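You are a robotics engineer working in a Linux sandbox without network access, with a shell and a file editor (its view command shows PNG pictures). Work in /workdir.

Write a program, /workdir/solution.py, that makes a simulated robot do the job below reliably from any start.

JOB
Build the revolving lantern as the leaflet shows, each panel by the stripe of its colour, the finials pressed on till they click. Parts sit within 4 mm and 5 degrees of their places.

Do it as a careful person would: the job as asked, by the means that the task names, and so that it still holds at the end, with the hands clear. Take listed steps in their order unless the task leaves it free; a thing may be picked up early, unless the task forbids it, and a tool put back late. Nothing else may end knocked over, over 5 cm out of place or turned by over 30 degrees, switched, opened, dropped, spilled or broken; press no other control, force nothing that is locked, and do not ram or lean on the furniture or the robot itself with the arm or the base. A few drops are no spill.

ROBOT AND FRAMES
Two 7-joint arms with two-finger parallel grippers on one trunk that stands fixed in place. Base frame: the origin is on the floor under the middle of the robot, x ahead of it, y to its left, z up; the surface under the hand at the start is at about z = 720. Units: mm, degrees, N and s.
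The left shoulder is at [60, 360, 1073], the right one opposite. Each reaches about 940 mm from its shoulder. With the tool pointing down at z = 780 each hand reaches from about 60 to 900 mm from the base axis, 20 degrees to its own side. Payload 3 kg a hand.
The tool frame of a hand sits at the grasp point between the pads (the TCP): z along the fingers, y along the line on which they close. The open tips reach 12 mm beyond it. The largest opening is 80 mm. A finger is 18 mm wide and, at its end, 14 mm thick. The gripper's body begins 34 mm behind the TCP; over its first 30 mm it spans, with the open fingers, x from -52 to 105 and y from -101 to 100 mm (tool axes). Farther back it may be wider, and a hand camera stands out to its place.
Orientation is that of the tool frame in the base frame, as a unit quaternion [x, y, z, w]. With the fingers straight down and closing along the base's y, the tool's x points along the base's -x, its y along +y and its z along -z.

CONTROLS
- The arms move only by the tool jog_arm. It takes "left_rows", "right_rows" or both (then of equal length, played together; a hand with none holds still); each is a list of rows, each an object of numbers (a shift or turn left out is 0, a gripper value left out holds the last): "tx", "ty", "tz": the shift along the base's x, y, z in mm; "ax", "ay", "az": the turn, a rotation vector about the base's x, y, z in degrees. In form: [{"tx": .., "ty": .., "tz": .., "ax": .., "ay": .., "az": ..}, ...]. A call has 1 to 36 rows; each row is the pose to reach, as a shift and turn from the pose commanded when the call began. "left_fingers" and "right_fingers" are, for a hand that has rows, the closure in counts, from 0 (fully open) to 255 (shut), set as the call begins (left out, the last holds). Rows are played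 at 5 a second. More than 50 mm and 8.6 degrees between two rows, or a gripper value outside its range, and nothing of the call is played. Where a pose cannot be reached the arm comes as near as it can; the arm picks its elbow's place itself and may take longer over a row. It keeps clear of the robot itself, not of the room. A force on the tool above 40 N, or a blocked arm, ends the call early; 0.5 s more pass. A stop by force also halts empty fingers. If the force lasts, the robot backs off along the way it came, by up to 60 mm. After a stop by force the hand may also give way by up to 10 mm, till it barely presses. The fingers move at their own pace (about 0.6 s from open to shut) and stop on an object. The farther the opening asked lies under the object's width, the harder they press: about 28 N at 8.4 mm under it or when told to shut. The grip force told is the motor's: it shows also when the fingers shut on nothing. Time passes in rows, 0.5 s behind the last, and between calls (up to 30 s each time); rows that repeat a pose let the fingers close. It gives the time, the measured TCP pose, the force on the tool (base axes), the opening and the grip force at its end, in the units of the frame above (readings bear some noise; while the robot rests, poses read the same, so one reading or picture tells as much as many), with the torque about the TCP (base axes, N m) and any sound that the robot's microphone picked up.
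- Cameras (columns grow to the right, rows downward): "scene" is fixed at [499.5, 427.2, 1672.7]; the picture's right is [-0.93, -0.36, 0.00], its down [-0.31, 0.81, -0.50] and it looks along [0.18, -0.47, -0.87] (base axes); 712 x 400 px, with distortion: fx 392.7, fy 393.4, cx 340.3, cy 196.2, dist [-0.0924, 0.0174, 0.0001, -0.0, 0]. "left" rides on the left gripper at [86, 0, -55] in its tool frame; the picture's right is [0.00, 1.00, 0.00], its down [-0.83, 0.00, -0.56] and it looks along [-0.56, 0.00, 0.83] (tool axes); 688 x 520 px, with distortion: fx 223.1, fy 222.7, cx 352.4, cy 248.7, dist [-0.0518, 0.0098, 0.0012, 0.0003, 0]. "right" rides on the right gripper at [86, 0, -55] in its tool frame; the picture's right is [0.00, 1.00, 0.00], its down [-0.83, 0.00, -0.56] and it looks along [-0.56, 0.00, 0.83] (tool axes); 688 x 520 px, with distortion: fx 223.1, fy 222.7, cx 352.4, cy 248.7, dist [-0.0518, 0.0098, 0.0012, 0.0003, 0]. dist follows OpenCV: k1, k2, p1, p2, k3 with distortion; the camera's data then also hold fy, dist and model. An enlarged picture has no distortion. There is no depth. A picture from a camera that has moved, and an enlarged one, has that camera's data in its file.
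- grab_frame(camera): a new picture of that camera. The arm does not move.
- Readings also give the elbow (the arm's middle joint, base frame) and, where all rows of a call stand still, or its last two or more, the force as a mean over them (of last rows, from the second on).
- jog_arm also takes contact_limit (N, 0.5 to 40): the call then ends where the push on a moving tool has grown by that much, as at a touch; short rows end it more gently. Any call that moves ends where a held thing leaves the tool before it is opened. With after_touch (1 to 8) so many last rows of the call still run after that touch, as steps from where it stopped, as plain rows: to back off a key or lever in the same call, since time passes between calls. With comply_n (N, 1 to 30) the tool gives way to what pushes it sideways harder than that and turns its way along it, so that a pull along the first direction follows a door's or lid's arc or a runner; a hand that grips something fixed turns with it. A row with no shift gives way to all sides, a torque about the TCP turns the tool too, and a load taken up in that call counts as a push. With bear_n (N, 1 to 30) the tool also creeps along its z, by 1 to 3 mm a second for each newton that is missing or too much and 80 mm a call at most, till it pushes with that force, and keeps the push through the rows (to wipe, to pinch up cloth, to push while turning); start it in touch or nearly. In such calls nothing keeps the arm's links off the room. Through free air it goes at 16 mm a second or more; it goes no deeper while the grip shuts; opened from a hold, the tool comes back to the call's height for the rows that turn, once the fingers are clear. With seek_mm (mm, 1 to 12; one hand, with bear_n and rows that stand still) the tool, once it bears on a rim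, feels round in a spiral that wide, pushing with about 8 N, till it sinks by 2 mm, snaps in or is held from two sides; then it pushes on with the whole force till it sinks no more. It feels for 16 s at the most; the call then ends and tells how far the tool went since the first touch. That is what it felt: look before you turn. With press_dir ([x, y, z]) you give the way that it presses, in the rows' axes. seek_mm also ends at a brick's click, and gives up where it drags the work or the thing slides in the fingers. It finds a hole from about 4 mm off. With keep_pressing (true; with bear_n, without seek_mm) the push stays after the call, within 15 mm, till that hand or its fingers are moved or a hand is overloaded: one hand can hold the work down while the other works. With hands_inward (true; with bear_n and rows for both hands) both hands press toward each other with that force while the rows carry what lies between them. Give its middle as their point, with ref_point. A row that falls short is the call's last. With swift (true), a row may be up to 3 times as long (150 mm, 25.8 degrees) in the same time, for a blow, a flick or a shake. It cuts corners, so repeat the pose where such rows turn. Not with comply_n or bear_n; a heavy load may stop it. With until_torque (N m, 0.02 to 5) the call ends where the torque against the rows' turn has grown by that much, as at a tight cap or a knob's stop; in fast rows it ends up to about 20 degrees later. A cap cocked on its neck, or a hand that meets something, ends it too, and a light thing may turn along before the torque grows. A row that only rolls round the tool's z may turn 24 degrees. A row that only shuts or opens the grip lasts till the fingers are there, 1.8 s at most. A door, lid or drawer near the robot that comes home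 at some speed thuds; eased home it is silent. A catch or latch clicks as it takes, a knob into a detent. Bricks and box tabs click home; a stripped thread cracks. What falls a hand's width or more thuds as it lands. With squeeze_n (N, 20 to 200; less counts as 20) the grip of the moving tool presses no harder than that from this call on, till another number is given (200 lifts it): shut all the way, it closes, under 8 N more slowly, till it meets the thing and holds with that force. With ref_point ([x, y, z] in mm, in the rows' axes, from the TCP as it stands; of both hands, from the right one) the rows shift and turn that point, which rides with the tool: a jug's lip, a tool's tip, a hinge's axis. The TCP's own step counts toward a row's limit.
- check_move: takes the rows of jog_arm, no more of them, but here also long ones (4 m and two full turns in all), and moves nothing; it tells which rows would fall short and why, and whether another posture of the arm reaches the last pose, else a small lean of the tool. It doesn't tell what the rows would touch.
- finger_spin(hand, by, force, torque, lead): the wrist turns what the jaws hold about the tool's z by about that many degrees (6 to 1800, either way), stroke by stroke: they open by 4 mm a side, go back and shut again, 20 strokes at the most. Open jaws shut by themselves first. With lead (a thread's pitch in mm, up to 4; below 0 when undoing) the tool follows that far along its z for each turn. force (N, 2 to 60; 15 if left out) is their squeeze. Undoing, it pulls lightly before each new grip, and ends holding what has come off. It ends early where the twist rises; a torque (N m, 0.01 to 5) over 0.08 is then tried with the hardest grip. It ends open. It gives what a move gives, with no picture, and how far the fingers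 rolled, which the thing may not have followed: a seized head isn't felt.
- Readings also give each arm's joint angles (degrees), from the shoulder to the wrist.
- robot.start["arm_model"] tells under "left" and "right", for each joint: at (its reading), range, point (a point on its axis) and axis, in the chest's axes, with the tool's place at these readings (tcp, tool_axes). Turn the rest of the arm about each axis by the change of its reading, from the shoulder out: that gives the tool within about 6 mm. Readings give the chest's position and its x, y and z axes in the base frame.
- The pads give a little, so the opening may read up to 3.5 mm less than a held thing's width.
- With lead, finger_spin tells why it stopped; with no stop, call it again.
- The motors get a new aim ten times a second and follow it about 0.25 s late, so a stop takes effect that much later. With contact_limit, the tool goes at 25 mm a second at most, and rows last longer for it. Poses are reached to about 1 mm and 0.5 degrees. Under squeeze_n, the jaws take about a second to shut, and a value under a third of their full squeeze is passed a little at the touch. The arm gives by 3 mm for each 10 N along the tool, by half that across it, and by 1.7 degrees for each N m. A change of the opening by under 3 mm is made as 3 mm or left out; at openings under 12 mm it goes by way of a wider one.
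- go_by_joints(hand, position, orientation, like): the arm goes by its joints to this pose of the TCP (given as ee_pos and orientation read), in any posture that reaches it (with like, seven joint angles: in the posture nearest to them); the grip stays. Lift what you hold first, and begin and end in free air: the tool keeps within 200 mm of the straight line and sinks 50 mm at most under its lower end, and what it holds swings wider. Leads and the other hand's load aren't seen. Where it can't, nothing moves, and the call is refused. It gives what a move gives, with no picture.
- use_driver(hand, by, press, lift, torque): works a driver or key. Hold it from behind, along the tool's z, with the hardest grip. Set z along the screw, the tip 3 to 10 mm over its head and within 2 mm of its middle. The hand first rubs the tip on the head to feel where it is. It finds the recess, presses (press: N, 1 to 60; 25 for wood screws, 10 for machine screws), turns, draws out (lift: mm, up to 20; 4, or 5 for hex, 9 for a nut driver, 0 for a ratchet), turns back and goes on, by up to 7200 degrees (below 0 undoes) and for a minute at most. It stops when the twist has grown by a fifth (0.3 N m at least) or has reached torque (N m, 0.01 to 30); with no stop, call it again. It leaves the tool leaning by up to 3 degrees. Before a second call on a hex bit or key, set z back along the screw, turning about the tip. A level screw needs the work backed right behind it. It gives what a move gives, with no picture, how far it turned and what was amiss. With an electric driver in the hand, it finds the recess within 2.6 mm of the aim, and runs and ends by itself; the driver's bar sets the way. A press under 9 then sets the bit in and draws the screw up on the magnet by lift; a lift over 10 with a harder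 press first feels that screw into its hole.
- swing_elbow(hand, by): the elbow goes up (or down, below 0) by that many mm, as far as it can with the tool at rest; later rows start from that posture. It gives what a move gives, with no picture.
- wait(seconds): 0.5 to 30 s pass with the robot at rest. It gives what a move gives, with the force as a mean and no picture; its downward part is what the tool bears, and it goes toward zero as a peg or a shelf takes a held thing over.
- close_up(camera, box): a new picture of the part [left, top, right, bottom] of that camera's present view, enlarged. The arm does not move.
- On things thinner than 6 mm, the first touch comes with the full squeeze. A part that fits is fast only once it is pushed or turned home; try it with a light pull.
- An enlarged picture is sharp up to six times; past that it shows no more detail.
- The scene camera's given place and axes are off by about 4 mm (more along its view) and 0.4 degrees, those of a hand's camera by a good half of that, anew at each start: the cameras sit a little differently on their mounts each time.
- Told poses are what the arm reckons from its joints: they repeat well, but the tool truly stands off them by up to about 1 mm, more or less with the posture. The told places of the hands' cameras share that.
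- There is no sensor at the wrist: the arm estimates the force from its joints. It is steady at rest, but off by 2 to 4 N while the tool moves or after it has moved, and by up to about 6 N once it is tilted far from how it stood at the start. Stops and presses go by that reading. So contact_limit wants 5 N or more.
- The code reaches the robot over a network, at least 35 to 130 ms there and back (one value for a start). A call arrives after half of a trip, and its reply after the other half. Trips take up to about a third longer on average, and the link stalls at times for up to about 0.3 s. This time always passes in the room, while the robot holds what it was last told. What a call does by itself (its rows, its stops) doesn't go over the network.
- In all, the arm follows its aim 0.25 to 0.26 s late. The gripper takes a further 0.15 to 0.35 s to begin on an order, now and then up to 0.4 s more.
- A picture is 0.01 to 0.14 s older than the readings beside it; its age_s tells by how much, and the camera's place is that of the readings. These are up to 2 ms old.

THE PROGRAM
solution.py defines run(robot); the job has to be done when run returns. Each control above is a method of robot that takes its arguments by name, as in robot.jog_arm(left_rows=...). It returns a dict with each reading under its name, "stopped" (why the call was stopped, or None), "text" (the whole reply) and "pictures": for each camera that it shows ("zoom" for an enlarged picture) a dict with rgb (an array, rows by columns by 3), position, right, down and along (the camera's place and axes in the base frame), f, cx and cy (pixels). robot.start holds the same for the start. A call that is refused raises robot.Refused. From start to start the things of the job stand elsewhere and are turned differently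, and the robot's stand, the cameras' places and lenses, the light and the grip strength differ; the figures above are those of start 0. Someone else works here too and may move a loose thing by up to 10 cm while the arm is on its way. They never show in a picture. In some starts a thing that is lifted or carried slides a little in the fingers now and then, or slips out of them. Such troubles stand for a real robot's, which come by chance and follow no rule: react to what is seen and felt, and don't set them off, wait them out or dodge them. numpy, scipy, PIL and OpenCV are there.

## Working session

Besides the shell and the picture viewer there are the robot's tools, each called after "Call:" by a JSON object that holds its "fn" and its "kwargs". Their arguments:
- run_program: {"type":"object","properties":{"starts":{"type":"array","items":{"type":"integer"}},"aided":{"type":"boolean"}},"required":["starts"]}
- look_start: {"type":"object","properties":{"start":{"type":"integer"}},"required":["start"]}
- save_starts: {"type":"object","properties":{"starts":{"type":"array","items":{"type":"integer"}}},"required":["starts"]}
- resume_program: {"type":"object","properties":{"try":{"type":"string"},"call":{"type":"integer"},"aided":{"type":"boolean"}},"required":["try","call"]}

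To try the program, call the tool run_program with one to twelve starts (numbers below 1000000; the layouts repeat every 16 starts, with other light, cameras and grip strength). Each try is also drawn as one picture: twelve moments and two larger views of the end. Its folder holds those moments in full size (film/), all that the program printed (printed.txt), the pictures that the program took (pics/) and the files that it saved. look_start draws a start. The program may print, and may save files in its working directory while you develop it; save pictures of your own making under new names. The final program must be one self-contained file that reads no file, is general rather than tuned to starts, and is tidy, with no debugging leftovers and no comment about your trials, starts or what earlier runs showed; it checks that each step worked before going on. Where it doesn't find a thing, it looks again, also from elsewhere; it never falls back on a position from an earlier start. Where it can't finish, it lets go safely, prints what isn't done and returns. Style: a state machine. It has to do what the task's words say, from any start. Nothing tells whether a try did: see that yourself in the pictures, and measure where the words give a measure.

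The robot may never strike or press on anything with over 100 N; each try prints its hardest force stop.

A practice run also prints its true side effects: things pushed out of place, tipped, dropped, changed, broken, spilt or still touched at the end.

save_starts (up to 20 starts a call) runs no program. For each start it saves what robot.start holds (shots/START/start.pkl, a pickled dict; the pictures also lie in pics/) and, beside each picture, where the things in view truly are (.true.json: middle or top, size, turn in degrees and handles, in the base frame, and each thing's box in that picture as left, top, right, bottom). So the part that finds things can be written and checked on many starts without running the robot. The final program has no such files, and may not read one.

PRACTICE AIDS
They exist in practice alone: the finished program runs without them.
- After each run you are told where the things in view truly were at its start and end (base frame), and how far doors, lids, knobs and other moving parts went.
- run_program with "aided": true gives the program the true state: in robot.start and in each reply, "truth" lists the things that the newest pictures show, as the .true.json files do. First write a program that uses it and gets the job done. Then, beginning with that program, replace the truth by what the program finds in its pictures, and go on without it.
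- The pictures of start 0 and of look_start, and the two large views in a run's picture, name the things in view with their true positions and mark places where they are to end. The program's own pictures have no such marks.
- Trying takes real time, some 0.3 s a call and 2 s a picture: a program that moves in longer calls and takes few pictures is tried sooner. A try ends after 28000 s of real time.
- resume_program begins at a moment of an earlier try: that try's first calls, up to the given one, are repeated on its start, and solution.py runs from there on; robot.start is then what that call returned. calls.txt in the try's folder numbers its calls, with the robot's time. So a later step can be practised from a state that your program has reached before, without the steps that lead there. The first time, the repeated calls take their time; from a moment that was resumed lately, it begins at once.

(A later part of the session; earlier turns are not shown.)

```bash
cd /workdir && cat src/i_job.py
```

```text
# ----------------------------------------------------------------------------------------------
# The job as a state machine. Each state is a method that gives the next state.
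# ----------------------------------------------------------------------------------------------
MOST_TROUBLES = 12         # in a row, with nothing achieved between them
MOST_FETCHES = 90
ENTRY_TRIES = 5
WELL_PLAY = 15.0           # from a finger in the middle of a well to its wall
PUSHER = pose((-91.8, 0, 25), tool_rotation(0, 30))     # the tool with its tips at the base's side


class Job(Builder):
    def __init__(self, robot):
        super().__init__(robot)
        self.task = None               # the plan that is being carried out
        self.seat = None               # where it leads; None if the thing is only put aside
        self.lookers = []
        self.origin = None             # where the base stood at first
        self.site = None               # where the lantern is built
        self.left_alone = set()        # things that were to be put aside, but can't be
        self.trouble = None
        self.mishap = None             # where something has gone wrong, till that has been looked over
        self.troubles = self.tries = self.fetches = 0

    def run(self):
        state = self.survey
        state = getattr(self, 'first', state)  #dev
        while state:
            self.note("state", name=state.__name__)  #dev
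            try:
                state = state()
            except Trouble as trouble:
                print(f"Trouble: {trouble}.")
                self.trouble, self.troubles = trouble, self.troubles + trouble.weight
                state = self.recover if self.troubles <= MOST_TROUBLES else self.finish

    def survey(self):
        self.take_stock()
        self.origin = self.base.pose
        self.site = self.best_site()
        return self.choose

    def best_site(self):
        """Where the base has to stand for the panels to be in reach: as near its place as may be."""
        sites = []
        for drag in DRAGS:
            site = shifted(self.origin, (-drag, 0, 0))
            frame = [Thing(seat.kind, site @ seat.local) for seat in self.seats if seat.step in (4, 5)]
            self.things += frame
            plans = [self.cheapest([(panel, seat) for panel in self.every(seat.kind)], site)[0]
                     for seat in self.seats if seat.kind in PANELS]
            del self.things[-len(frame):]
            worst = max(plan.cost if plan else np.inf for plan in plans)
            self.note("site", drag=drag, worst=worst)  #dev
            sites.append((worst + 0.05 * drag + 2.0 * (drag > 0) + 3.0 * (drag > 45), -drag, site))
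            if worst < 7:
                break
        return min(sites, key=lambda entry: entry[:2])[2]

    def cheapest(self, pairs, base):
        """The cheapest plan for any pair of a thing and a seat, and that seat."""
        best, chosen = None, None
        for thing, seat in pairs:
            plan = self.plan(thing, self.seat_places(seat, base), best.cost - 0.5 if best else np.inf)
            if plan:
                best, chosen = plan, seat
        return best, chosen

    def footprint(self):
        """The room that the lantern takes, from where the base stands to where it is to stand."""
        block = box((-80, 80), (-80, 80), (0, 185))
        return [block.moved(frame) for frame in (self.base.pose, self.site, self.origin)]

    def plan_aside(self, thing, upright):
        """Plans to put a thing where there is room around it, and tells whether that can be done."""
        spots = self.free_spots(thing, self.footprint(), upright)
        self.task = spots and self.plan(thing, spots)
        return bool(self.task)

    def asides(self, thing, keep_off=()):
        """The places with room for a thing, standing if it can stand by itself, or else lying."""
        can_lie = thing.kind in (POST, SPINDLE, FINIAL) or (thing.kind not in STANDS and tilt_of(thing.pose) > 10)
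        return filter(None, (self.free_spots(thing, self.footprint() + list(keep_off), upright)
                             for upright in [True] * (thing.kind not in STANDS) + [False] * can_lie))

    def plan_shift(self, thing, keep_off=()):
        """Plans to put a thing aside in any way that suits its kind."""
        self.task = next(filter(None, (self.plan(thing, spots) for spots in self.asides(thing, keep_off))), None)
        return bool(self.task)

    def plan_leaning(self, panel, frees):
        """Plans to lean a panel on another, in a place for which frees holds."""
        uprights = [other for kind in PANELS for other in self.loose(kind)
                    if other is not panel and not other.support]
        uprights.sort(key=lambda other: (round(other.pose[0, 3] / 30), distance(other.pose, panel.pose)))
        for support in uprights:
            for frame in list(self.leaning_places(panel, support)):
                self.task = self.plan(panel, Places(frame @ panel.kind.symmetries))
                before, panel.pose = panel.pose, frame
                freed = self.task and frees(support)
                panel.pose = before
                if freed:
                    self.task.support = support
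                    return True
        return False

    def neighbours(self, part, place):
        """The loose things that may bar a hand's way with a part, the nearest first."""
        palms = np.array([part.middle(), apply(place, part.kind.middle)]) + 45 * UP
        supports, rated = [thing.support for thing in self.things], []
        for thing in (thing for kind in KIT for thing in self.loose(kind)):
            gap = min(solid.gap(palms).min() for solid in thing.solids())
            in_reach = least_gap(part.skin(), thing.solids()) < 30 or (thing.kind.top[2] > 30 and gap < 140)
            if in_reach and thing not in supports + [part] and thing.kind is not CROWN:
                rated.append((gap + 60 * is_racked(thing), thing))
        return [thing for _, thing in sorted(rated, key=lambda pair: pair[0])[:4]]

    def plan_clearing(self, part, places):
        """Plans to take away a neighbour that bars the way by which a part could go to the places."""
        near = self.neighbours(part, places.frames[0])
        around = [cylinder(60, (-40, 150)).moved(pose(part.middle()))]
        if not near or not self.plan(part, places, without=near):
            return False
        for group in (group for count in (1, 2, 3) for group in itertools.combinations(near, count)):
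            for thing in group if self.plan(part, places, without=group) else ():
                rest = [other for other in group if other is not thing]
                if self.plan_shift(thing, around) or (thing.kind in PANELS and self.plan_leaning(
                        thing, lambda support: support not in rest and self.plan(part, places, without=rest))):
                    return True
        return False

    def plan_nudge(self, thing):
        """Plans to push a thing to where there is more room."""
        ways = self.nudges(thing, self.footprint())[:16] if thing.kind not in PANELS else []
        self.task = next(filter(None, (self.nudge_plan(thing, way) for way in ways)), None)
        return bool(self.task)

    def plan_panel_nudge(self, panel, places):
        """Plans to push a fallen panel to where it can be taken, or first a finial out of its way."""
        before = panel.pose
        for way in self.panel_nudges(panel)[:16]:
            room = [solid.moved(pose(share * way)) for solid in panel.solids() for share in np.linspace(0, 1, 5)]
            finials = [thing for thing in self.loose(FINIAL) if least_gap(thing.skin(), room) < 12]
            self.things, things = [thing for thing in self.things if thing not in finials], self.things
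            self.task = self.nudge_plan(panel, way)
            panel.pose = shifted(before, way)
            helps = self.task and self.rim_plan(panel, places, good_enough=np.inf)
            self.things, panel.pose = things, before
            if helps and (not finials or any(self.plan_shift(finial, room) for finial in finials)):
                return True
        return False

    def plan_rescue(self, seats):
        """Plans to bring a panel that lies or leans to one of the seats."""
        pairs = [(panel, seat) for seat in seats if seat.kind in PANELS
                 for panel in self.loose(seat.kind) if tilt_of(panel.pose) > FALLEN]
        self.task, self.seat = self.cheapest(pairs, self.base.pose)
        for panel, seat in [] if self.task else pairs:
            places = self.seat_places(seat, self.base.pose, LONGEST_SLIDE)
            if plan := self.rim_plan(panel, places, self.task.cost - 2 if self.task else np.inf):
                self.task, self.seat = plan, seat
        return bool(self.task)

    def plan_tidying(self, to_drag):
        """Plans to stand a finial up, or to take a thing from where it would be hard to get later."""
        finials = sorted(self.loose(FINIAL), key=lambda thing: tilt_of(thing.pose))
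        others = self.loose(TEA_LIGHT) + self.loose(CAROUSEL) if to_drag else []
        in_the_way = [thing for thing in finials + others if thing not in self.left_alone
                      and least_gap(thing.skin(), self.footprint()) < (39 if thing in finials else 8)]
        for thing in finials + others:
            lies = thing in finials and tilt_of(thing.pose) > 20 and thing not in self.left_alone
            if (lies or thing in in_the_way) and self.plan_aside(thing, True):
                return True
            if lies and thing not in in_the_way:
                self.left_alone.add(thing)
        if any(thing in finials and self.plan_aside(thing, False) for thing in in_the_way):
            return True
        for thing in in_the_way:
            if self.troubles < MOST_TROUBLES / 2 and (
                    any(self.plan_clearing(thing, spots) for spots in self.asides(thing)) or self.plan_nudge(thing)):
                self.troubles += 1
                return True
            self.left_alone.add(thing)
        return False

    def choose(self):
        """Decides what is to be moved next, and how."""
        self.task, self.seat, self.tries = None, None, 0
        if any(thing.in_doubt for thing in self.things):
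            return self.look_again
        if self.mishap is not None:
            return self.look_around
        for seat in self.seats:
            if not seat.thing and seat.kind is not FINIAL:
                seat.thing = next((part for part in self.loose(seat.kind) if self.misfit(seat, part) < 0.75), None)
        empty = [seat for seat in self.seats if not seat.thing]
        if not empty or self.fetches > MOST_FETCHES:
            return self.push_back
        to_drag = len(empty) == len(self.seats) and distance(self.base.pose, self.site) > 8
        if self.plan_tidying(to_drag):
            return self.approach
        if to_drag:
            self.task = self.plan(self.base, Places(self.site @ self.base.kind.symmetries[:1]))
            if self.task:
                return self.approach
        supports, due = [thing.support for thing in self.things], [seat for seat in empty if seat.step == empty[0].step]
        if self.plan_rescue(due):
            return self.approach
        for seat in due:
            parts = [thing for thing in self.loose(seat.kind) if thing not in supports]
            self.task, self.seat = self.cheapest([(thing, seat) for thing in parts], self.base.pose)
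            if self.task:
                return self.approach
        return self.unblock

    def unblock(self):
        """Makes room when no hand can bring the next part to its place as things stand."""
        seat = next(seat for seat in self.seats if not seat.thing)
        parts, places = self.loose(seat.kind), self.seat_places(seat, self.base.pose)
        strays = [part for part in parts if not part.is_aside and not is_racked(part)]
        fallen = [part for part in parts if part.kind in PANELS and tilt_of(part.pose) > FALLEN]
        self.troubles += 1
        if self.troubles <= MOST_TROUBLES and (
                any(self.plan_panel_nudge(part, self.seat_places(seat, self.base.pose, LONGEST_SLIDE))
                    for part in fallen)
                or any(self.plan_shift(part) for part in strays)
                or any(self.plan_clearing(part, places) for part in parts)
                or any(self.plan_clearing(part, spots) for part in strays for spots in self.asides(part))
                or any(self.plan_shift(part) for part in parts if part not in strays)
                or any(self.plan_nudge(part) for part in parts if not is_racked(part))):
            self.failures.append(self.task.place.tool)
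            return self.approach
        self.task, parts[-1].in_doubt = None, True
        raise Stuck(f"no {seat.kind.name} can be brought to its place")

    def look_again(self):
        """Finds the things whose places are in doubt."""
        if self.base.in_doubt:
            self.find_lantern()
            if len(self.lantern()) == 1 and distance(self.base.pose, self.site) > DRAGS[-1]:
                self.origin = self.base.pose
                self.site = self.best_site()
        for thing in [thing for thing in self.things if thing.in_doubt]:
            before = thing.middle()
            self.seek(thing)
            if np.linalg.norm(thing.middle() - before) > 8:
                thing.is_aside = False
                self.left_alone.discard(thing)
        return self.choose

    def look_around(self):
        """Looks whether the loose things around a mishap are still where they were."""
        centre, self.mishap = np.r_[self.mishap[:2], BOARD_TOP], None
        hand = min(self.hands, key=lambda hand: np.linalg.norm(hand.arm.shoulder - centre))
        near = [thing for kind in KIT for thing in self.loose(kind)
                if np.linalg.norm(thing.middle() - centre) < 260]
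        middles = np.array([centre] + [thing.middle() for thing in near])
        halves = [middles[(middles[:, 1] - middles[:, 1].mean()) * side >= 0] for side in (1, -1)]
        views = self.tour([(hand, [middles] + halves, azimuth, 65, 340) for azimuth in (170, 10)])
        for thing in near:
            believed, best = thing.pose, self.best_views(thing, views, 2)
            quality = self.measure(thing, best, (2, 2, 0.7, 1, 1, 3), (5.0,)) if best else 1.0
            self.note("around", thing, q=quality, n=len(best))  #dev
            thing.pose, thing.in_doubt = believed, quality < GOOD_FIT
        return self.choose

    def approach(self):
        """Brings the hand over the thing and makes sure that the thing is still there."""
        hand, thing, pick = self.task.hand, self.task.thing, self.task.pick
        self.note("task", thing, plan=self.task)  #dev
        self.fetches += 1
        self.travel(hand, pick.above, pick.posture, pick.opening)
        thing.in_doubt = not self.confirm(thing, hand)
< truncated lines 273-290 >
...    task.pick = Stance(Places(way[-1] @ inverse(task.grip.tool)), 0, way[-1], task.pick.opening, 0.0)
        return self.grasp

    def grasp(self):
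        task = self.task
        self.grip(task.hand, task.thing, task.grip)
        if not self.rise(task.hand, task.pick.rise, task.pick.way_out):
            self.let_go(task.hand, task.pick.opening)
            raise Trouble(f"a {task.thing.kind.name} doesn't come free")
        return self.carry

    def nudge(self):
        """Moves a thing out of a narrow place with the fingers shut, just over the ground or bearing on it."""
        hand, thing, tool = self.task.hand, self.task.thing, self.task.pick.tool
        feel, lift = (9.0, -1.8) if is_lying_panel(thing) else (4.0, 0.7)
        self.glide(hand, [shifted(tool, 10 * UP)], step=8.0, rest=0, opening=0.0, contact_limit=TOUCH)
        self.glide(hand, [shifted(tool, -feel * UP)], step=2.0, contact_limit=TOUCH)
        if hand.pose[2, 3] > tool[2, 3] + GIVE:
            raise Trouble(f"the fingers met something on the way to a {thing.kind.name}")
        level = shifted(tool, (hand.pose[2, 3] - tool[2, 3] + lift) * UP)
        way = (self.task.place.tool - tool)[:3, 3] * (1, 1, 0)
        self.glide(hand, [level])
        reply = self.glide(hand, [shifted(level, way)], step=4.0, contact_limit=TOUCH + 2)
        self.note("push", off=hand.pose[:3, 3] - tool[:3, 3], way=way, reply=reply)  #dev
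        thing.pose = shifted(thing.pose, (hand.pose - tool)[:3, 3] * (0.8, 0.8, 0))
        thing.in_doubt, self.mishap = True, thing.middle()
        self.left_alone.discard(thing)
        self.glide(hand, [shifted(hand.aim, 5 * UP - 4 * unit(way))], rest=0)
        self.rise(hand, PICK_RISE, UP)
        return self.choose

    def drag(self):
        """Draws the base to the site, with a finger in each of its wells."""
        hand, tool = self.task.hand, self.task.pick.tool
        self.glide(hand, [shifted(tool, 12 * UP)], step=8.0, rest=0, contact_limit=TOUCH)
        self.glide(hand, [shifted(tool, -2 * UP)], step=2.0, contact_limit=TOUCH)
        if hand.pose[2, 3] > tool[2, 3] + GIVE:
            raise Trouble("the fingers don't go into the wells")
        way = (self.site - self.base.pose)[:3, 3] * (1, 1, 0)
        self.base.in_doubt = True
        reply = self.glide(hand, [shifted(hand.pose, way + WELL_PLAY * unit(way) - UP)], step=3.0, contact_limit=25)
        self.note("push", off=hand.pose[:3, 3] - tool[:3, 3], way=way, reply=reply)  #dev
        self.base.pose = shifted(self.base.pose, way)
        for thing in (thing for kind in KIT for thing in self.loose(kind)):
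            thing.in_doubt |= least_gap(thing.skin(), self.base.solids()) < 3
        self.glide(hand, [shifted(hand.aim, 1.5 * UP - 4 * unit(way))], rest=0)
        self.rise(hand, PICK_RISE)
        return self.choose

    def carry(self):
        """Brings the part over its place; over a seat so high that it may have slid in the fingers."""
        hand, place = self.task.hand, self.task.place
        above, posture = place.above, place.posture
        for higher in [shifted(above, by * UP) for by in (6, 12, 18) if self.seat]:
            path = hand.arm.follow(posture, [higher])
            if path is not None and hand.arm.slack(higher) > 0:
                above, posture = higher, path[-1]
        self.travel(hand, above, posture)
        if not self.seat:
            return self.set_down
        entry = self.seat.entry(self.base.pose)
        points = apply(entry, self.seat.kind.skin[::1 + len(self.seat.kind.skin) // 24] * (1, 1, 0.3) + 3 * UP)
        self.lookers = self.post_watcher(hand, points, place.tool)
        return self.line_up

    def set_down(self):
        """Puts a thing aside and sees how it has come to stand."""
        hand, thing, place = self.task.hand, self.task.thing, self.task.place
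        self.glide(hand, [shifted(place.tool, 10 * UP)], step=10.0, rest=0, contact_limit=TOUCH)
        self.glide(hand, [place.tool], step=2.5, contact_limit=TOUCH)
        self.let_go(hand, place.opening)
        thing.support, thing.is_aside = self.task.support, True
        self.left_alone.discard(thing)
        if thing.support:
            thing.pose, thing.in_doubt, thing.support.in_doubt = place.frame, True, True
            return self.choose
        if tilt_of(thing.pose) < 30 and thing.kind not in STANDS:
            thing.pose = flat_pose(*thing.pose[:2, 3], BOARD_TOP, yaw_of(thing.pose))
        view = self.picture(hand, thing.skin(), 30)
        quality = self.measure(thing, [view], (4, 4, 0.3, 0.3, 0.3, 15), (8.0, 4.0))
        self.note("aside", thing, views=[view], q=quality, off=thing.pose[:3, 3] - place.frame[:3, 3])  #dev
        thing.views, thing.in_doubt = [view], quality < GOOD_FIT
        return self.choose

    def sight(self):
        """Measures the held part; if it has slid far, the way to its seat has to be planned anew."""
        hand, before = self.task.hand, self.task.hand.hold
        if self.gauge(hand.load, self.seat, self.lookers, hand) < GOOD_FIT - 0.15:
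            hand.hold = before
            raise Trouble(f"the {self.seat.kind.name} isn't in the hand as it should be")
        if angle_between(self.seat.kind.twin(before, hand.hold), hand.hold) > 7:
            raise Trouble(f"the {self.seat.kind.name} has turned in the fingers")

    def line_up(self):
        """Steers the part, by what the cameras see, to just over its seat."""
        hand, thing = self.task.hand, self.task.thing
        for height in (6.5, 3.5):
            self.sight()
            entry = self.seat.entry(self.base.pose)
            over = thing.pose[2, 3] - entry[2, 3]
            if over > height + 8 or angle_between(thing.kind.twin(entry, thing.pose), thing.pose) > 2:
                self.steer(hand, shifted(entry, max(over - 1.5, height + 4) * UP), step=5.0)
            self.steer(hand, shifted(entry, height * UP), step=5.0, contact_limit=TOUCH)
        for height in (2.3, 1.1):
            self.slide(hand, entry[:3, 3] + height * UP)
        self.note("lined", off=thing.pose[:3, 3] - entry[:3, 3], turn=turn_vector(thing.kind.twin(entry, thing.pose)[:3, :3] @ thing.pose[:3, :3].T))  #dev
        return self.enter

    def enter(self):
        """Lowers the part a little way into its seat, and backs out if it doesn't go in."""
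        hand, thing = self.task.hand, self.task.thing
        entry, sink = self.seat.entry(self.base.pose), min(5.0, self.seat.depth - 1.5)
        self.heard = ""
        reply = self.slide(hand, entry[:3, 3] - sink * UP, step=1.3, contact_limit=TOUCH)
        self.sight()
        depth = self.depth_in(thing, self.seat)
        self.note("enter", depth=depth, reply=reply)  #dev
        if depth > sink - 2.6:
            return self.press if thing.kind is FINIAL else self.lower
        self.rise(hand, 11.0, UP)
        self.tries += 1
        if self.tries >= ENTRY_TRIES:
            raise Trouble(f"a {thing.kind.name} doesn't go into its seat")
        return self.line_up

    def lower(self):
        """Lowers the part to the bottom of its seat; where it sticks, it is eased and set right."""
        hand, thing = self.task.hand, self.task.thing
        way_in = self.task.place.rise - self.seat.hover - 0.2
        for force in (TOUCH, TOUCH + 3, TOUCH + 6):
            bottom = self.seat.entry(self.base.pose)[:3, 3] - way_in * UP
            if thing.pose[2, 3] > bottom[2] + 10:
                self.slide(hand, bottom + 6 * UP, step=4.0, rest=0, contact_limit=force + 2)
            if thing.pose[2, 3] < bottom[2] + 12:
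                self.slide(hand, bottom, step=1.5, contact_limit=force)
            self.note("lower", left=thing.pose[:3, 3] - bottom)  #dev
            if thing.pose[2, 3] < bottom[2] + max(GIVE, self.seat.depth / 12):
                return self.release
            self.rise(hand, 2.0, UP)
            self.sight()
            entry = self.seat.entry(self.base.pose)
            yaw = yaw_of(thing.pose if thing.kind is POST else entry)
            self.steer(hand, flat_pose(*entry[:2, 3], thing.pose[2, 3], yaw), contact_limit=force)
        if self.depth_in(thing, self.seat) > min(15.0, self.seat.depth / 2):
            return self.release
        raise Trouble(f"a {thing.kind.name} sticks in its seat")

    def press(self):
        """Presses a finial home. If it doesn't click, the finger tips bear on it from above."""
        hand, thing = self.task.hand, self.task.thing
        rest = self.seat.depth - self.depth_in(thing, self.seat)
        clicked = self.push_down(hand, rest + PRESS_TRAVEL - 1) or self.push_down(hand, PRESS_TRAVEL + 4)
        self.note("press", clicked=clicked, depth=self.depth_in(thing, self.seat))  #dev
        self.let_go(hand, self.task.place.opening)
        thing.pose = shifted(self.seat.entry(self.base.pose), -self.seat.depth * UP)
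        if not clicked:
            tips = pose(apply(thing.pose, FINIAL.top), hand.aim[:3, :3]) @ pose(-FINGER_TIP * UP)
            self.glide(hand, [shifted(tips, 25 * UP), shifted(tips, 8 * UP)], opening=4.0, contact_limit=TOUCH)
            clicked = self.push_down(hand, 8 + PRESS_TRAVEL + 3)
            self.rise(hand, PICK_RISE, UP)
        if not clicked:
            print("A finial was pressed hard, but no click was heard.")
            return self.inspect
        self.seat.thing, self.troubles = thing, 0
        return self.choose

    def release(self):
        self.let_go(self.task.hand, self.task.place.opening)
        return self.inspect

    def inspect(self):
        """Makes sure that the part sits in its place, by a second look if the first leaves doubt."""
        thing, seat, hand = self.task.thing, self.seat, self.task.hand
        released = thing.pose
        for last_look in (False, True):
            thing.pose = released
            quality = self.gauge(thing, seat, self.lookers)
            self.misfit(seat, thing)  #dev
            self.note("inspect", thing, off=self.off[0], turned=self.off[1], at=(inverse(self.base.pose) @ thing.pose)[:3, 3])  #dev
            if quality > GOOD_FIT - 0.1 and self.misfit(seat, thing) < 1:
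                seat.thing, self.troubles = thing, 0
                return self.choose
            if not last_look:
                self.face(hand, thing.skin()[::8], heading(hand.pose[:3, 0]) + 45, 40, 220, period=90,
                          alone=False, keep_off=self.other(hand).solids(margin=ARM_MARGIN))
        thing.sunk, thing.in_doubt = self.depth_in(thing, seat) + seat.hover, quality < GOOD_FIT - 0.1
        self.task, self.base.in_doubt = None, True
        raise Trouble(f"a {thing.kind.name} doesn't sit in its place")

    def get_clear(self):
        """Lifts the working hand out of where it was working; what is held fast there is let go."""
        hand, task = self.task.hand, self.task
        if hand.load and not hand.holds():
            self.set_fingers(hand, task.place.opening)
            hand.load = None
        near = [stance.above[2, 3] for stance in (task.pick, task.place)
                if np.linalg.norm((stance.above - hand.pose)[:2, 3]) < 25]
        if not self.rise(hand, max([10.0] + [height - hand.pose[2, 3] for height in near]), UP) and hand.load:
            self.let_go(hand, task.place.opening)

    def recover(self):
        """Gets clear after a trouble, and goes on with what is in the hand or looks again."""
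        if self.site is None:
            return self.survey
        if not self.task:
            return self.choose
        hand, self.tries = self.task.hand, 0
        self.failures.append((self.task.place if hand.load else self.task.pick).tool)
        self.get_clear()
        if not isinstance(self.trouble, NoWay):
            self.mishap = hand.pose[:3, 3]
        if isinstance(self.trouble, LanternMoved):
            self.find_lantern()
        if not hand.load:
            self.task.thing.in_doubt = not isinstance(self.trouble, NoWay)
            return self.choose
        places = (self.seat_places(self.seat, self.base.pose, LONGEST_SLIDE) if self.seat
                  else Places(self.task.place.frame @ hand.load.kind.symmetries))
        plan = self.replan(self.task, places)
        if not plan or self.troubles % 3 == 0:
            back = self.replan(self.task, self.way_back())
            plan, self.seat = (back, None) if back else (plan, self.seat)
        if not plan:
            raise Trouble(f"there is no place for the {hand.load.kind.name} in the hand")
        self.task = plan
        return self.carry

    def way_back(self):
        """The place that the thing in the hand was taken from."""
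        return Places(self.task.pick.tool @ self.task.hand.hold, rises=self.task.pick.rise)

    def push_back(self):
        """Pushes the lantern, by the near side of its base, to where the base stood at first."""
        self.task, forward = None, self.origin[:3, 0]
        hand = self.left if self.base.pose[1, 3] > 0 else self.right
        tool = pose(self.base.pose[:3, 3], self.origin[:3, :3]) @ PUSHER
        for short in (4.0, 0.0, 0.0):
            way = (self.origin - self.base.pose)[:3, 3] * (1, 1, 0)
            self.note("push", way=way, yaw=yaw_of(self.base.pose) - yaw_of(self.origin))  #dev
            ahead = way @ forward
            if ahead < 1.5:
                break
            self.travel(hand, shifted(tool, -25 * forward), opening=FULL_OPENING)
            self.glide(hand, [shifted(tool, -2 * forward)], step=6.0, rest=0, contact_limit=25)
            aside = np.clip(way - ahead * forward, -0.4 * ahead, 0.4 * ahead)
            self.glide(hand, [shifted(tool, (ahead - min(short, ahead / 2)) * forward + aside)],
                       step=3.0, contact_limit=25)
            for thing in self.lantern():
                thing.pose = shifted(thing.pose, (hand.aim - tool)[:3, 3] * (1, 1, 0))
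            tool = hand.aim
            self.glide(hand, [shifted(tool, -25 * forward)])
            self.find_lantern()
        return self.finish

    def finish(self):
        """Puts back what is still held, takes the hands away and tells what isn't done."""
        for hand in sorted(self.hands, key=lambda hand: hand.load is None):
            try:
                if hand.load:
                    self.get_clear()
                plan = hand.load and self.replan(self.task, self.way_back())
                if plan:
                    self.travel(hand, plan.place.above, plan.place.posture)
                if hand.load:
                    self.glide(hand, [shifted(hand.aim, -300 * UP)], step=4.0, contact_limit=TOUCH)
                    self.let_go(hand, self.task.place.opening)
                self.withdraw(hand)
            except Trouble as trouble:
                print(f"Trouble: {trouble}.")
        missing = [seat.kind.name for seat in self.seats if not seat.thing]
        print("Not in place: " + ", ".join(missing) + "." if missing else "The lantern is built.")


def run(robot):
    Job(robot).run()
```

```bash
cd /workdir && cat src/h_skills.py && cat dev/pd2.py dev/resume.py dev/off.py
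```

```text
# ----------------------------------------------------------------------------------------------
# Skills: gripping, measuring a held part against its seat, steering it, and letting go.
# ----------------------------------------------------------------------------------------------
TOUCH = 7.0                # N; the push at which a guarded move ends
GIVE = 4.5                 # how far short of its aim a light touch at the end leaves the tool
PRESS = 33.0               # N; the most that a finial is pressed with
PRESS_TRAVEL = 16.0        # beyond the touch; the arm gives by so much under a firm push
MOST_SLIDE = 28.0          # of a part in the fingers, or in its seat once it is let go
FALLEN = 7.0               # the tilt from which a panel no longer stands by itself
PLACE_SHIFT, PLACE_TURN = 4.0, 5.0


class Builder(Planner):
    """The planner, the lantern's seats and the single moves of the work."""

    def __init__(self, robot):
        super().__init__(robot)
        self.seats = lantern_seats()

    def lantern(self):
        return [self.base] + [seat.thing for seat in self.seats if seat.thing]

    def loose(self, kind):
        return [thing for thing in self.every(kind) if thing not in self.lantern()]

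    def set_fingers(self, hand, opening):
        self.play(hand, [hand.aim], opening)

    def reach(self, hand, thing, pick):
        """Comes down on a thing with open fingers."""
        self.glide(hand, [shifted(pick.tool, 14 * pick.way_out), pick.tool], step=8.0, contact_limit=TOUCH + 1)
        if distance(hand.pose, pick.tool) > GIVE:
            raise Trouble(f"the fingers met something on the way to a {thing.kind.name}")

    def grip(self, hand, thing, grip):
        """Closes the fingers on a thing; what has touched it may not stay as it is."""
        opening = hand.opening
        self.set_fingers(hand, 0.0)
        self.note("grip", thing, width=hand.opening)  #dev
        if not max(0.5, grip.width - 6) < hand.opening < grip.width + 2:
            self.set_fingers(hand, opening)
            raise Trouble(f"the fingers didn't close on a {thing.kind.name}")
        for other in (other for kind in PANELS for other in self.loose(kind) if other is not thing):
            other.in_doubt |= tilt_of(other.pose) > FALLEN and least_gap(other.skin(), thing.solids()) < 3
        hand.load, hand.hold, hand.grip_width = thing, inverse(grip.tool), hand.opening
        thing.views, thing.support, thing.sunk, thing.is_aside = [], None, 0.0, False

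    def rise(self, hand, by, way=None):
        """Lifts the hand, and tells whether nothing has held it back."""
        target = shifted(hand.aim, by * (rising(hand.aim) if way is None else way))
        return not self.glide(hand, [target], step=8.0, rest=0, contact_limit=2 * TOUCH)["stopped"]

    def let_go(self, hand, opening):
        self.set_fingers(hand, opening)
        hand.load = hand.hold = None
        self.rise(hand, PICK_RISE)

    def post_watcher(self, hand, points, lowest):
        """Brings the other hand to look at the points along the fingers' closing line.

        It leaves room for the hand to go down to the lowest pose. Gives the hands that see them."""
        watcher, path = self.other(hand), hand.arm.follow(hand.joints, [lowest])
        keep_off = hand.solids(margin=ARM_MARGIN)
        keep_off += hand.solids(lowest, path[-1], ARM_MARGIN) if path is not None else []
        top = shifted(hand.pose, 25 * UP)
        keep_off += hand.gripper(top) + [CAMERA_BODY.moved(top)] + hand.load.solids()
        aslant = 45 if hand.load.kind is FINIAL else 0

        def leaves_room():
            nearer = 8 * unit((watcher.pose - hand.pose)[:3, 3] * (1, 1, 0))
            return self.has_room(hand, shifted(lowest, nearer - PRESS_TRAVEL * UP))

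        if self.face(watcher, points, heading(hand.pose[:3, 1]) + aslant, 35, 230, alone=False,
                     suits=leaves_room, period=180 - 2 * aslant, keep_off=keep_off,
                     hidden_by=self.solids(hand.load) + hand.solids()):
            return [hand, watcher]
        self.travel(watcher, watcher.home, alone=False)
        return [hand]

    def gauge(self, thing, seat, lookers, holder=None):
        """Measures a part and the lantern around its seat in the same pictures.

        The lantern is placed as the first of the lookers reckons it. Gives the part's quality."""
        near = [guide.thing for guide in seat.guides] + self.every(CROWN) * (seat.kind is FINIAL)
        for guide in seat.guides:
            yaw = yaw_of(inverse(self.base.pose) @ guide.thing.pose)
            guide.thing.pose = self.base.pose @ guide.local @ flat_pose(0, 0, 0, np.clip(wrapped(yaw, 90), -4, 4))
        mouth = apply(seat.entry(self.base.pose), seat.kind.skin * (1, 1, 0))
        views = [self.picture(hand, np.vstack([mouth, thing.skin()]), 34) for hand in lookers]
        before, frame = self.base.pose, pose(mouth.mean(0))
        fit = Fit(views, [thing, self.base] + near, self.solids(thing, self.base, *near))
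        whole = fit.free([self.base] + near + [thing] * (holder is None), (1.2, 1.2, 0.6, 0.1, 0.1, 0.5), frame)
        plays = [fit.free([other], (0.3, 0.3, 0.3, 0.35, 0.35, 1.0 if other.kind is CROWN else 2.0))
                 for other in near]
        fit.search(whole, 3.0, [self.base] + near, views[:1])
        for view in views[1:]:
            fit.search(fit.free([view], (1.3, 1.3, 1.3, 0.08, 0.08, 0.08), frame), 4.0, [self.base] + near, [view])
        for other, play in zip(near, plays):
            fit.search(play, 4.0, [other])
        if holder:
            play, pitch = 1.5 if thing.kind.is_round else 0.6, min(2.5, thing.kind.radius / 15)
            own = fit.free([thing], (2.0, 1.0, 2.0, min(play, pitch), pitch, play), holder.pose)
        else:
            own = fit.free([thing], (1.5, 1.5, 1.5, 1.5, 1.5, 2.0), pose(thing.middle()))
        fit.search(own, 5.0, [thing])
        fit.refine()
        z0 = thing.pose[2, 3]  #dev
        place = seat.kind.twin(self.base.pose @ seat.local, thing.pose)
        slides = np.arange(3.0, min(MOST_SLIDE, thing.pose[2, 3] - place[2, 3] + 1.5), 3.0)
        fit.try_from(own, thing, [shifted(thing.pose, -slide * UP) for slide in slides], 0.04)
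        g1 = getattr(fit, "tried", 0)  #dev
        fit.try_from(own, thing, [place] * (holder is None), -0.01)
        self.tried = (g1, getattr(fit, "tried", 0), thing.pose[2, 3] - z0)  #dev
        quality = fit.quality(thing)
        if quality < GOOD_FIT + 0.1:
            quality = fit.start_over(own, thing, (4, 1, 5, 1.5, 10, 1.5) if holder else (5, 5, 5, 4, 4, 4))
        for other in self.lantern():
            if other not in fit.things:
                other.pose = self.base.pose @ inverse(before) @ other.pose
        frame_quality = max(fit.quality(other) for other in [self.base] + near)
        self.note("gauge", thing, views=views, things=fit.things, q=quality, fq=frame_quality, own=own.value, whole=whole.value[[0, 1, 2, 5]], slid=float(self.tried[2]))  #dev
        if frame_quality < (SURE_FIT + 0.04 if np.linalg.norm(whole.value) > 3 else GOOD_FIT):
            raise LanternMoved("the lantern isn't where it was")
        if holder:
            holder.hold = inverse(holder.pose) @ thing.pose
        return quality

    def find_lantern(self):
        """Finds the base anew, and takes it that the parts on it have moved along."""
        before, parts = self.base.pose, self.lantern()[1:]
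        hand = min(self.hands, key=lambda hand: (hand.load is not None, abs(hand.arm.shoulder[1] - before[1, 3])))
        top = self.region((-80, 80), (-80, 80), BASE_HEIGHT)
        views = self.tour([(hand, [top], azimuth, 45, 300) for azimuth in (180, 180 - 55 * hand.arm.side)])
        if not views or self.measure(self.base, views, (4, 4, 0.3, 0.05, 0.05, 2), (14.0, 5.0)) < GOOD_FIT:
            self.base.pose = before
            self.seek(self.base)
        self.base.pose, self.base.in_doubt = BASE.twin(self.base.pose, before), False
        for part in parts:
            part.pose = self.base.pose @ inverse(before) @ part.pose

    def steer(self, hand, goal, **options):
        """Brings the held part to a pose, turning it only if its tilt or yaw is truly off."""
        thing = hand.load
        goal = thing.kind.twin(goal, thing.pose)
        if angle_between(goal, thing.pose) > 0.55:
            target = goal @ inverse(thing.pose) @ hand.aim
        else:
            target = shifted(hand.aim, goal[:3, 3] - thing.pose[:3, 3])
        return self.glide(hand, [target], **options)

    def slide(self, hand, position, **options):
        """Shifts the held part's origin to a position without turning it."""
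        return self.glide(hand, [shifted(hand.aim, position - hand.load.pose[:3, 3])], **options)

    def push_down(self, hand, by):
        """Presses down by so much at most, and tells whether a click has been heard."""
        self.glide(hand, [shifted(hand.aim, -by * UP)], step=1.5, rest=2, contact_limit=PRESS)
        return "snap" in self.heard or "click" in self.heard

    def depth_in(self, thing, seat):
        """How far the highest point of a part's underside is past its seat's entry."""
        underside = apply(thing.pose, thing.kind.skin * (1, 1, 0))
        return seat.entry(self.base.pose)[2, 3] - underside[:, 2].max()

    def misfit(self, seat, thing):
        """How far a part is from its place, as a share of the shift or the turn that is allowed."""
        place = seat.kind.twin(self.base.pose @ seat.local, thing.pose)
        self.off = (float(np.linalg.norm(apply(place, seat.kind.middle) - thing.middle())), angle_between(place, thing.pose))  #dev
        return max(np.linalg.norm(apply(place, seat.kind.middle) - thing.middle()) / PLACE_SHIFT,
                   angle_between(place, thing.pose) / PLACE_TURN)



_Job0=Job
def Job(robot):
    """drops each panel once, 2 to 11 s after its grip"""
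    job=_Job0(robot);rng=np.random.default_rng(SEED);job.drop_at=None;job.dropped=[]
    grip,play,loose=job.grip,job.play,job.loose
    def grip2(hand,thing,*a):
        grip(hand,thing,*a)
        if thing.kind in PANELS and thing not in job.dropped and job.seat:job.drop_at=robot.t+rng.uniform(*WINDOW)
    def play2(hand,poses,opening=None,**k):
        holder=next((h for h in job.hands if h.load),None)
        if job.drop_at and holder:
            n=int((job.drop_at-robot.t)/0.2)
            if n<len(poses):
                t=job.drop_at;job.drop_at=None;job.dropped.append(holder.load)
                if n>0:play(hand,poses[:n],opening,**k)
                at=(holder.load.middle()-job.origin[:3,3]).round()
                play(holder,(poses[max(n,0):][:4] if holder is hand else [])or[holder.aim]*3,holder.opening+6);holder.grip_width=200
                if STATS:
                    print('DROP',holder.load.kind.name,at);job.things.remove(holder.load);job.seats.remove(job.seat);job.rise(holder,40,UP);holder.load=None;job.task=None
                    raise NoWay('dropped')
                raise Slipped('DROP %d at %s'%(len(job.dropped),at))
        return play(hand,poses,opening,**k)
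    job.grip,job.play=grip2,play2
    job.seats=[s for s in job.seats if s.step<7];job.push_back=job.finish
    return job
SEED=int(_tm.time())%100000;open('seed','w').write(str(SEED))
WINDOW=2,11
STATS=1

def _state(now):
    import glob
    sts=[_pk.load(open(f,'rb')) for f in glob.glob('/workdir/states/*.pkl')]
    return min(sts,key=lambda st:sum(np.abs(h[2][:3,3]-now[k]).sum() for h,k in zip(st['hands'],('left_ee_pos','right_ee_pos'))))
_Job=Job
def Job(robot):
    st=_state(robot.start);_pk.dump(st,open('state.pkl','wb'));now=robot.start;robot.start=st['start'];robot.n=st['n']
    job=_Job(robot);K={k.name:k for k in list(globals().values()) if isinstance(k,Kind)}
    job.things=T=[Thing(K[n],p) for n,p,_ in st['things']]
    for t,(_,_,s) in zip(T,st['things']):t.support=None if s is None else T[s]
    for seat,i in zip(job.seats,st['seats']):seat.thing=None if i is None else T[i]
    job.base,job.board=job.every(BASE)[0],job.every(BOARD)[0];job.origin,job.site=st['origin'],st['site']
    for h,(m,c,a) in zip(job.hands,st['hands']):h.read(now if h.name+'_ee_pos' in now else st['last']);h.mount_error,h.board_colour,h.aim=m,c,a
    job.first=job.choose
    return job
import os;os.environ['OMP_NUM_THREADS']=os.environ['OPENBLAS_NUM_THREADS']='1'
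import pickle,json,glob,sys,time
exec(compile(''.join(open(f).read() for f in sorted(glob.glob('/workdir/src/*.py'))),'all','exec'))
np.set_printoptions(suppress=True,precision=1,linewidth=200)
def truth(s):
    T={}
    for f in glob.glob(f'/workdir/shots/{s%16}/pics/*.true.json'):
        for t in json.load(open(f))['things']: T[(t['name'],tuple(t['centre']))]=t
    return list(T.values())
class Fake:
    class Refused(Exception): pass
    def __init__(s,start): s.start=start
def load(run):
    st,D=pickle.load(open(f'/workdir/runs/{run}/D.pkl','rb'));S=Scene(Fake(st));V=[]
    for d in D:
        for h in S.hands:h.read(d['state'])
        h=S.left if d['hand']=='left' else S.right
        V.append(View(d['pic'],h,h.gripper(h.pose)+S.other(h).solids()))
    return S,V
def overlay(view,things,solids,crop=None,size=None):
    im=view.rgb.copy();k=1;o=np.zeros(2)
    if crop is not None:
        px=view.project(crop.skin())[0];c=(px.min(0)+px.max(0))/2;half=max((px.max(0)-px.min(0)).max()*.65,20);k=size/2/half;o=c-half
        im=cv2.warpAffine(im,np.array([[k,0,-o[0]*k],[0,k,-o[1]*k]]),(size,size),flags=cv2.INTER_CUBIC)
    for t in things:
        if t.kind.edges is None:continue
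        tr=Trace(view,t,solids,1.0)
        if not tr.count:continue
        off,cl=tr.match(1.0);g=cl*np.exp(-.5*off**2/(.35**2+tr.grain**2))
        for p,q in zip((view.project(tr.points)[0]-o)*k,g): cv2.circle(im,(int(p[0]*16),int(p[1]*16)),18,(0,255,0) if q>.4 else (0,80,255),-1,cv2.LINE_AA,4)
    return im
def sheet(ims,out,cols):
    h=max(i.shape[0] for i in ims);w=max(i.shape[1] for i in ims);W=np.zeros((h*((len(ims)+cols-1)//cols),w*cols,3),np.uint8)
    for k,i in enumerate(ims): W[k//cols*h:k//cols*h+i.shape[0],k%cols*w:k%cols*w+i.shape[1]]=i
    cv2.imwrite(out,W[...,::-1])
```

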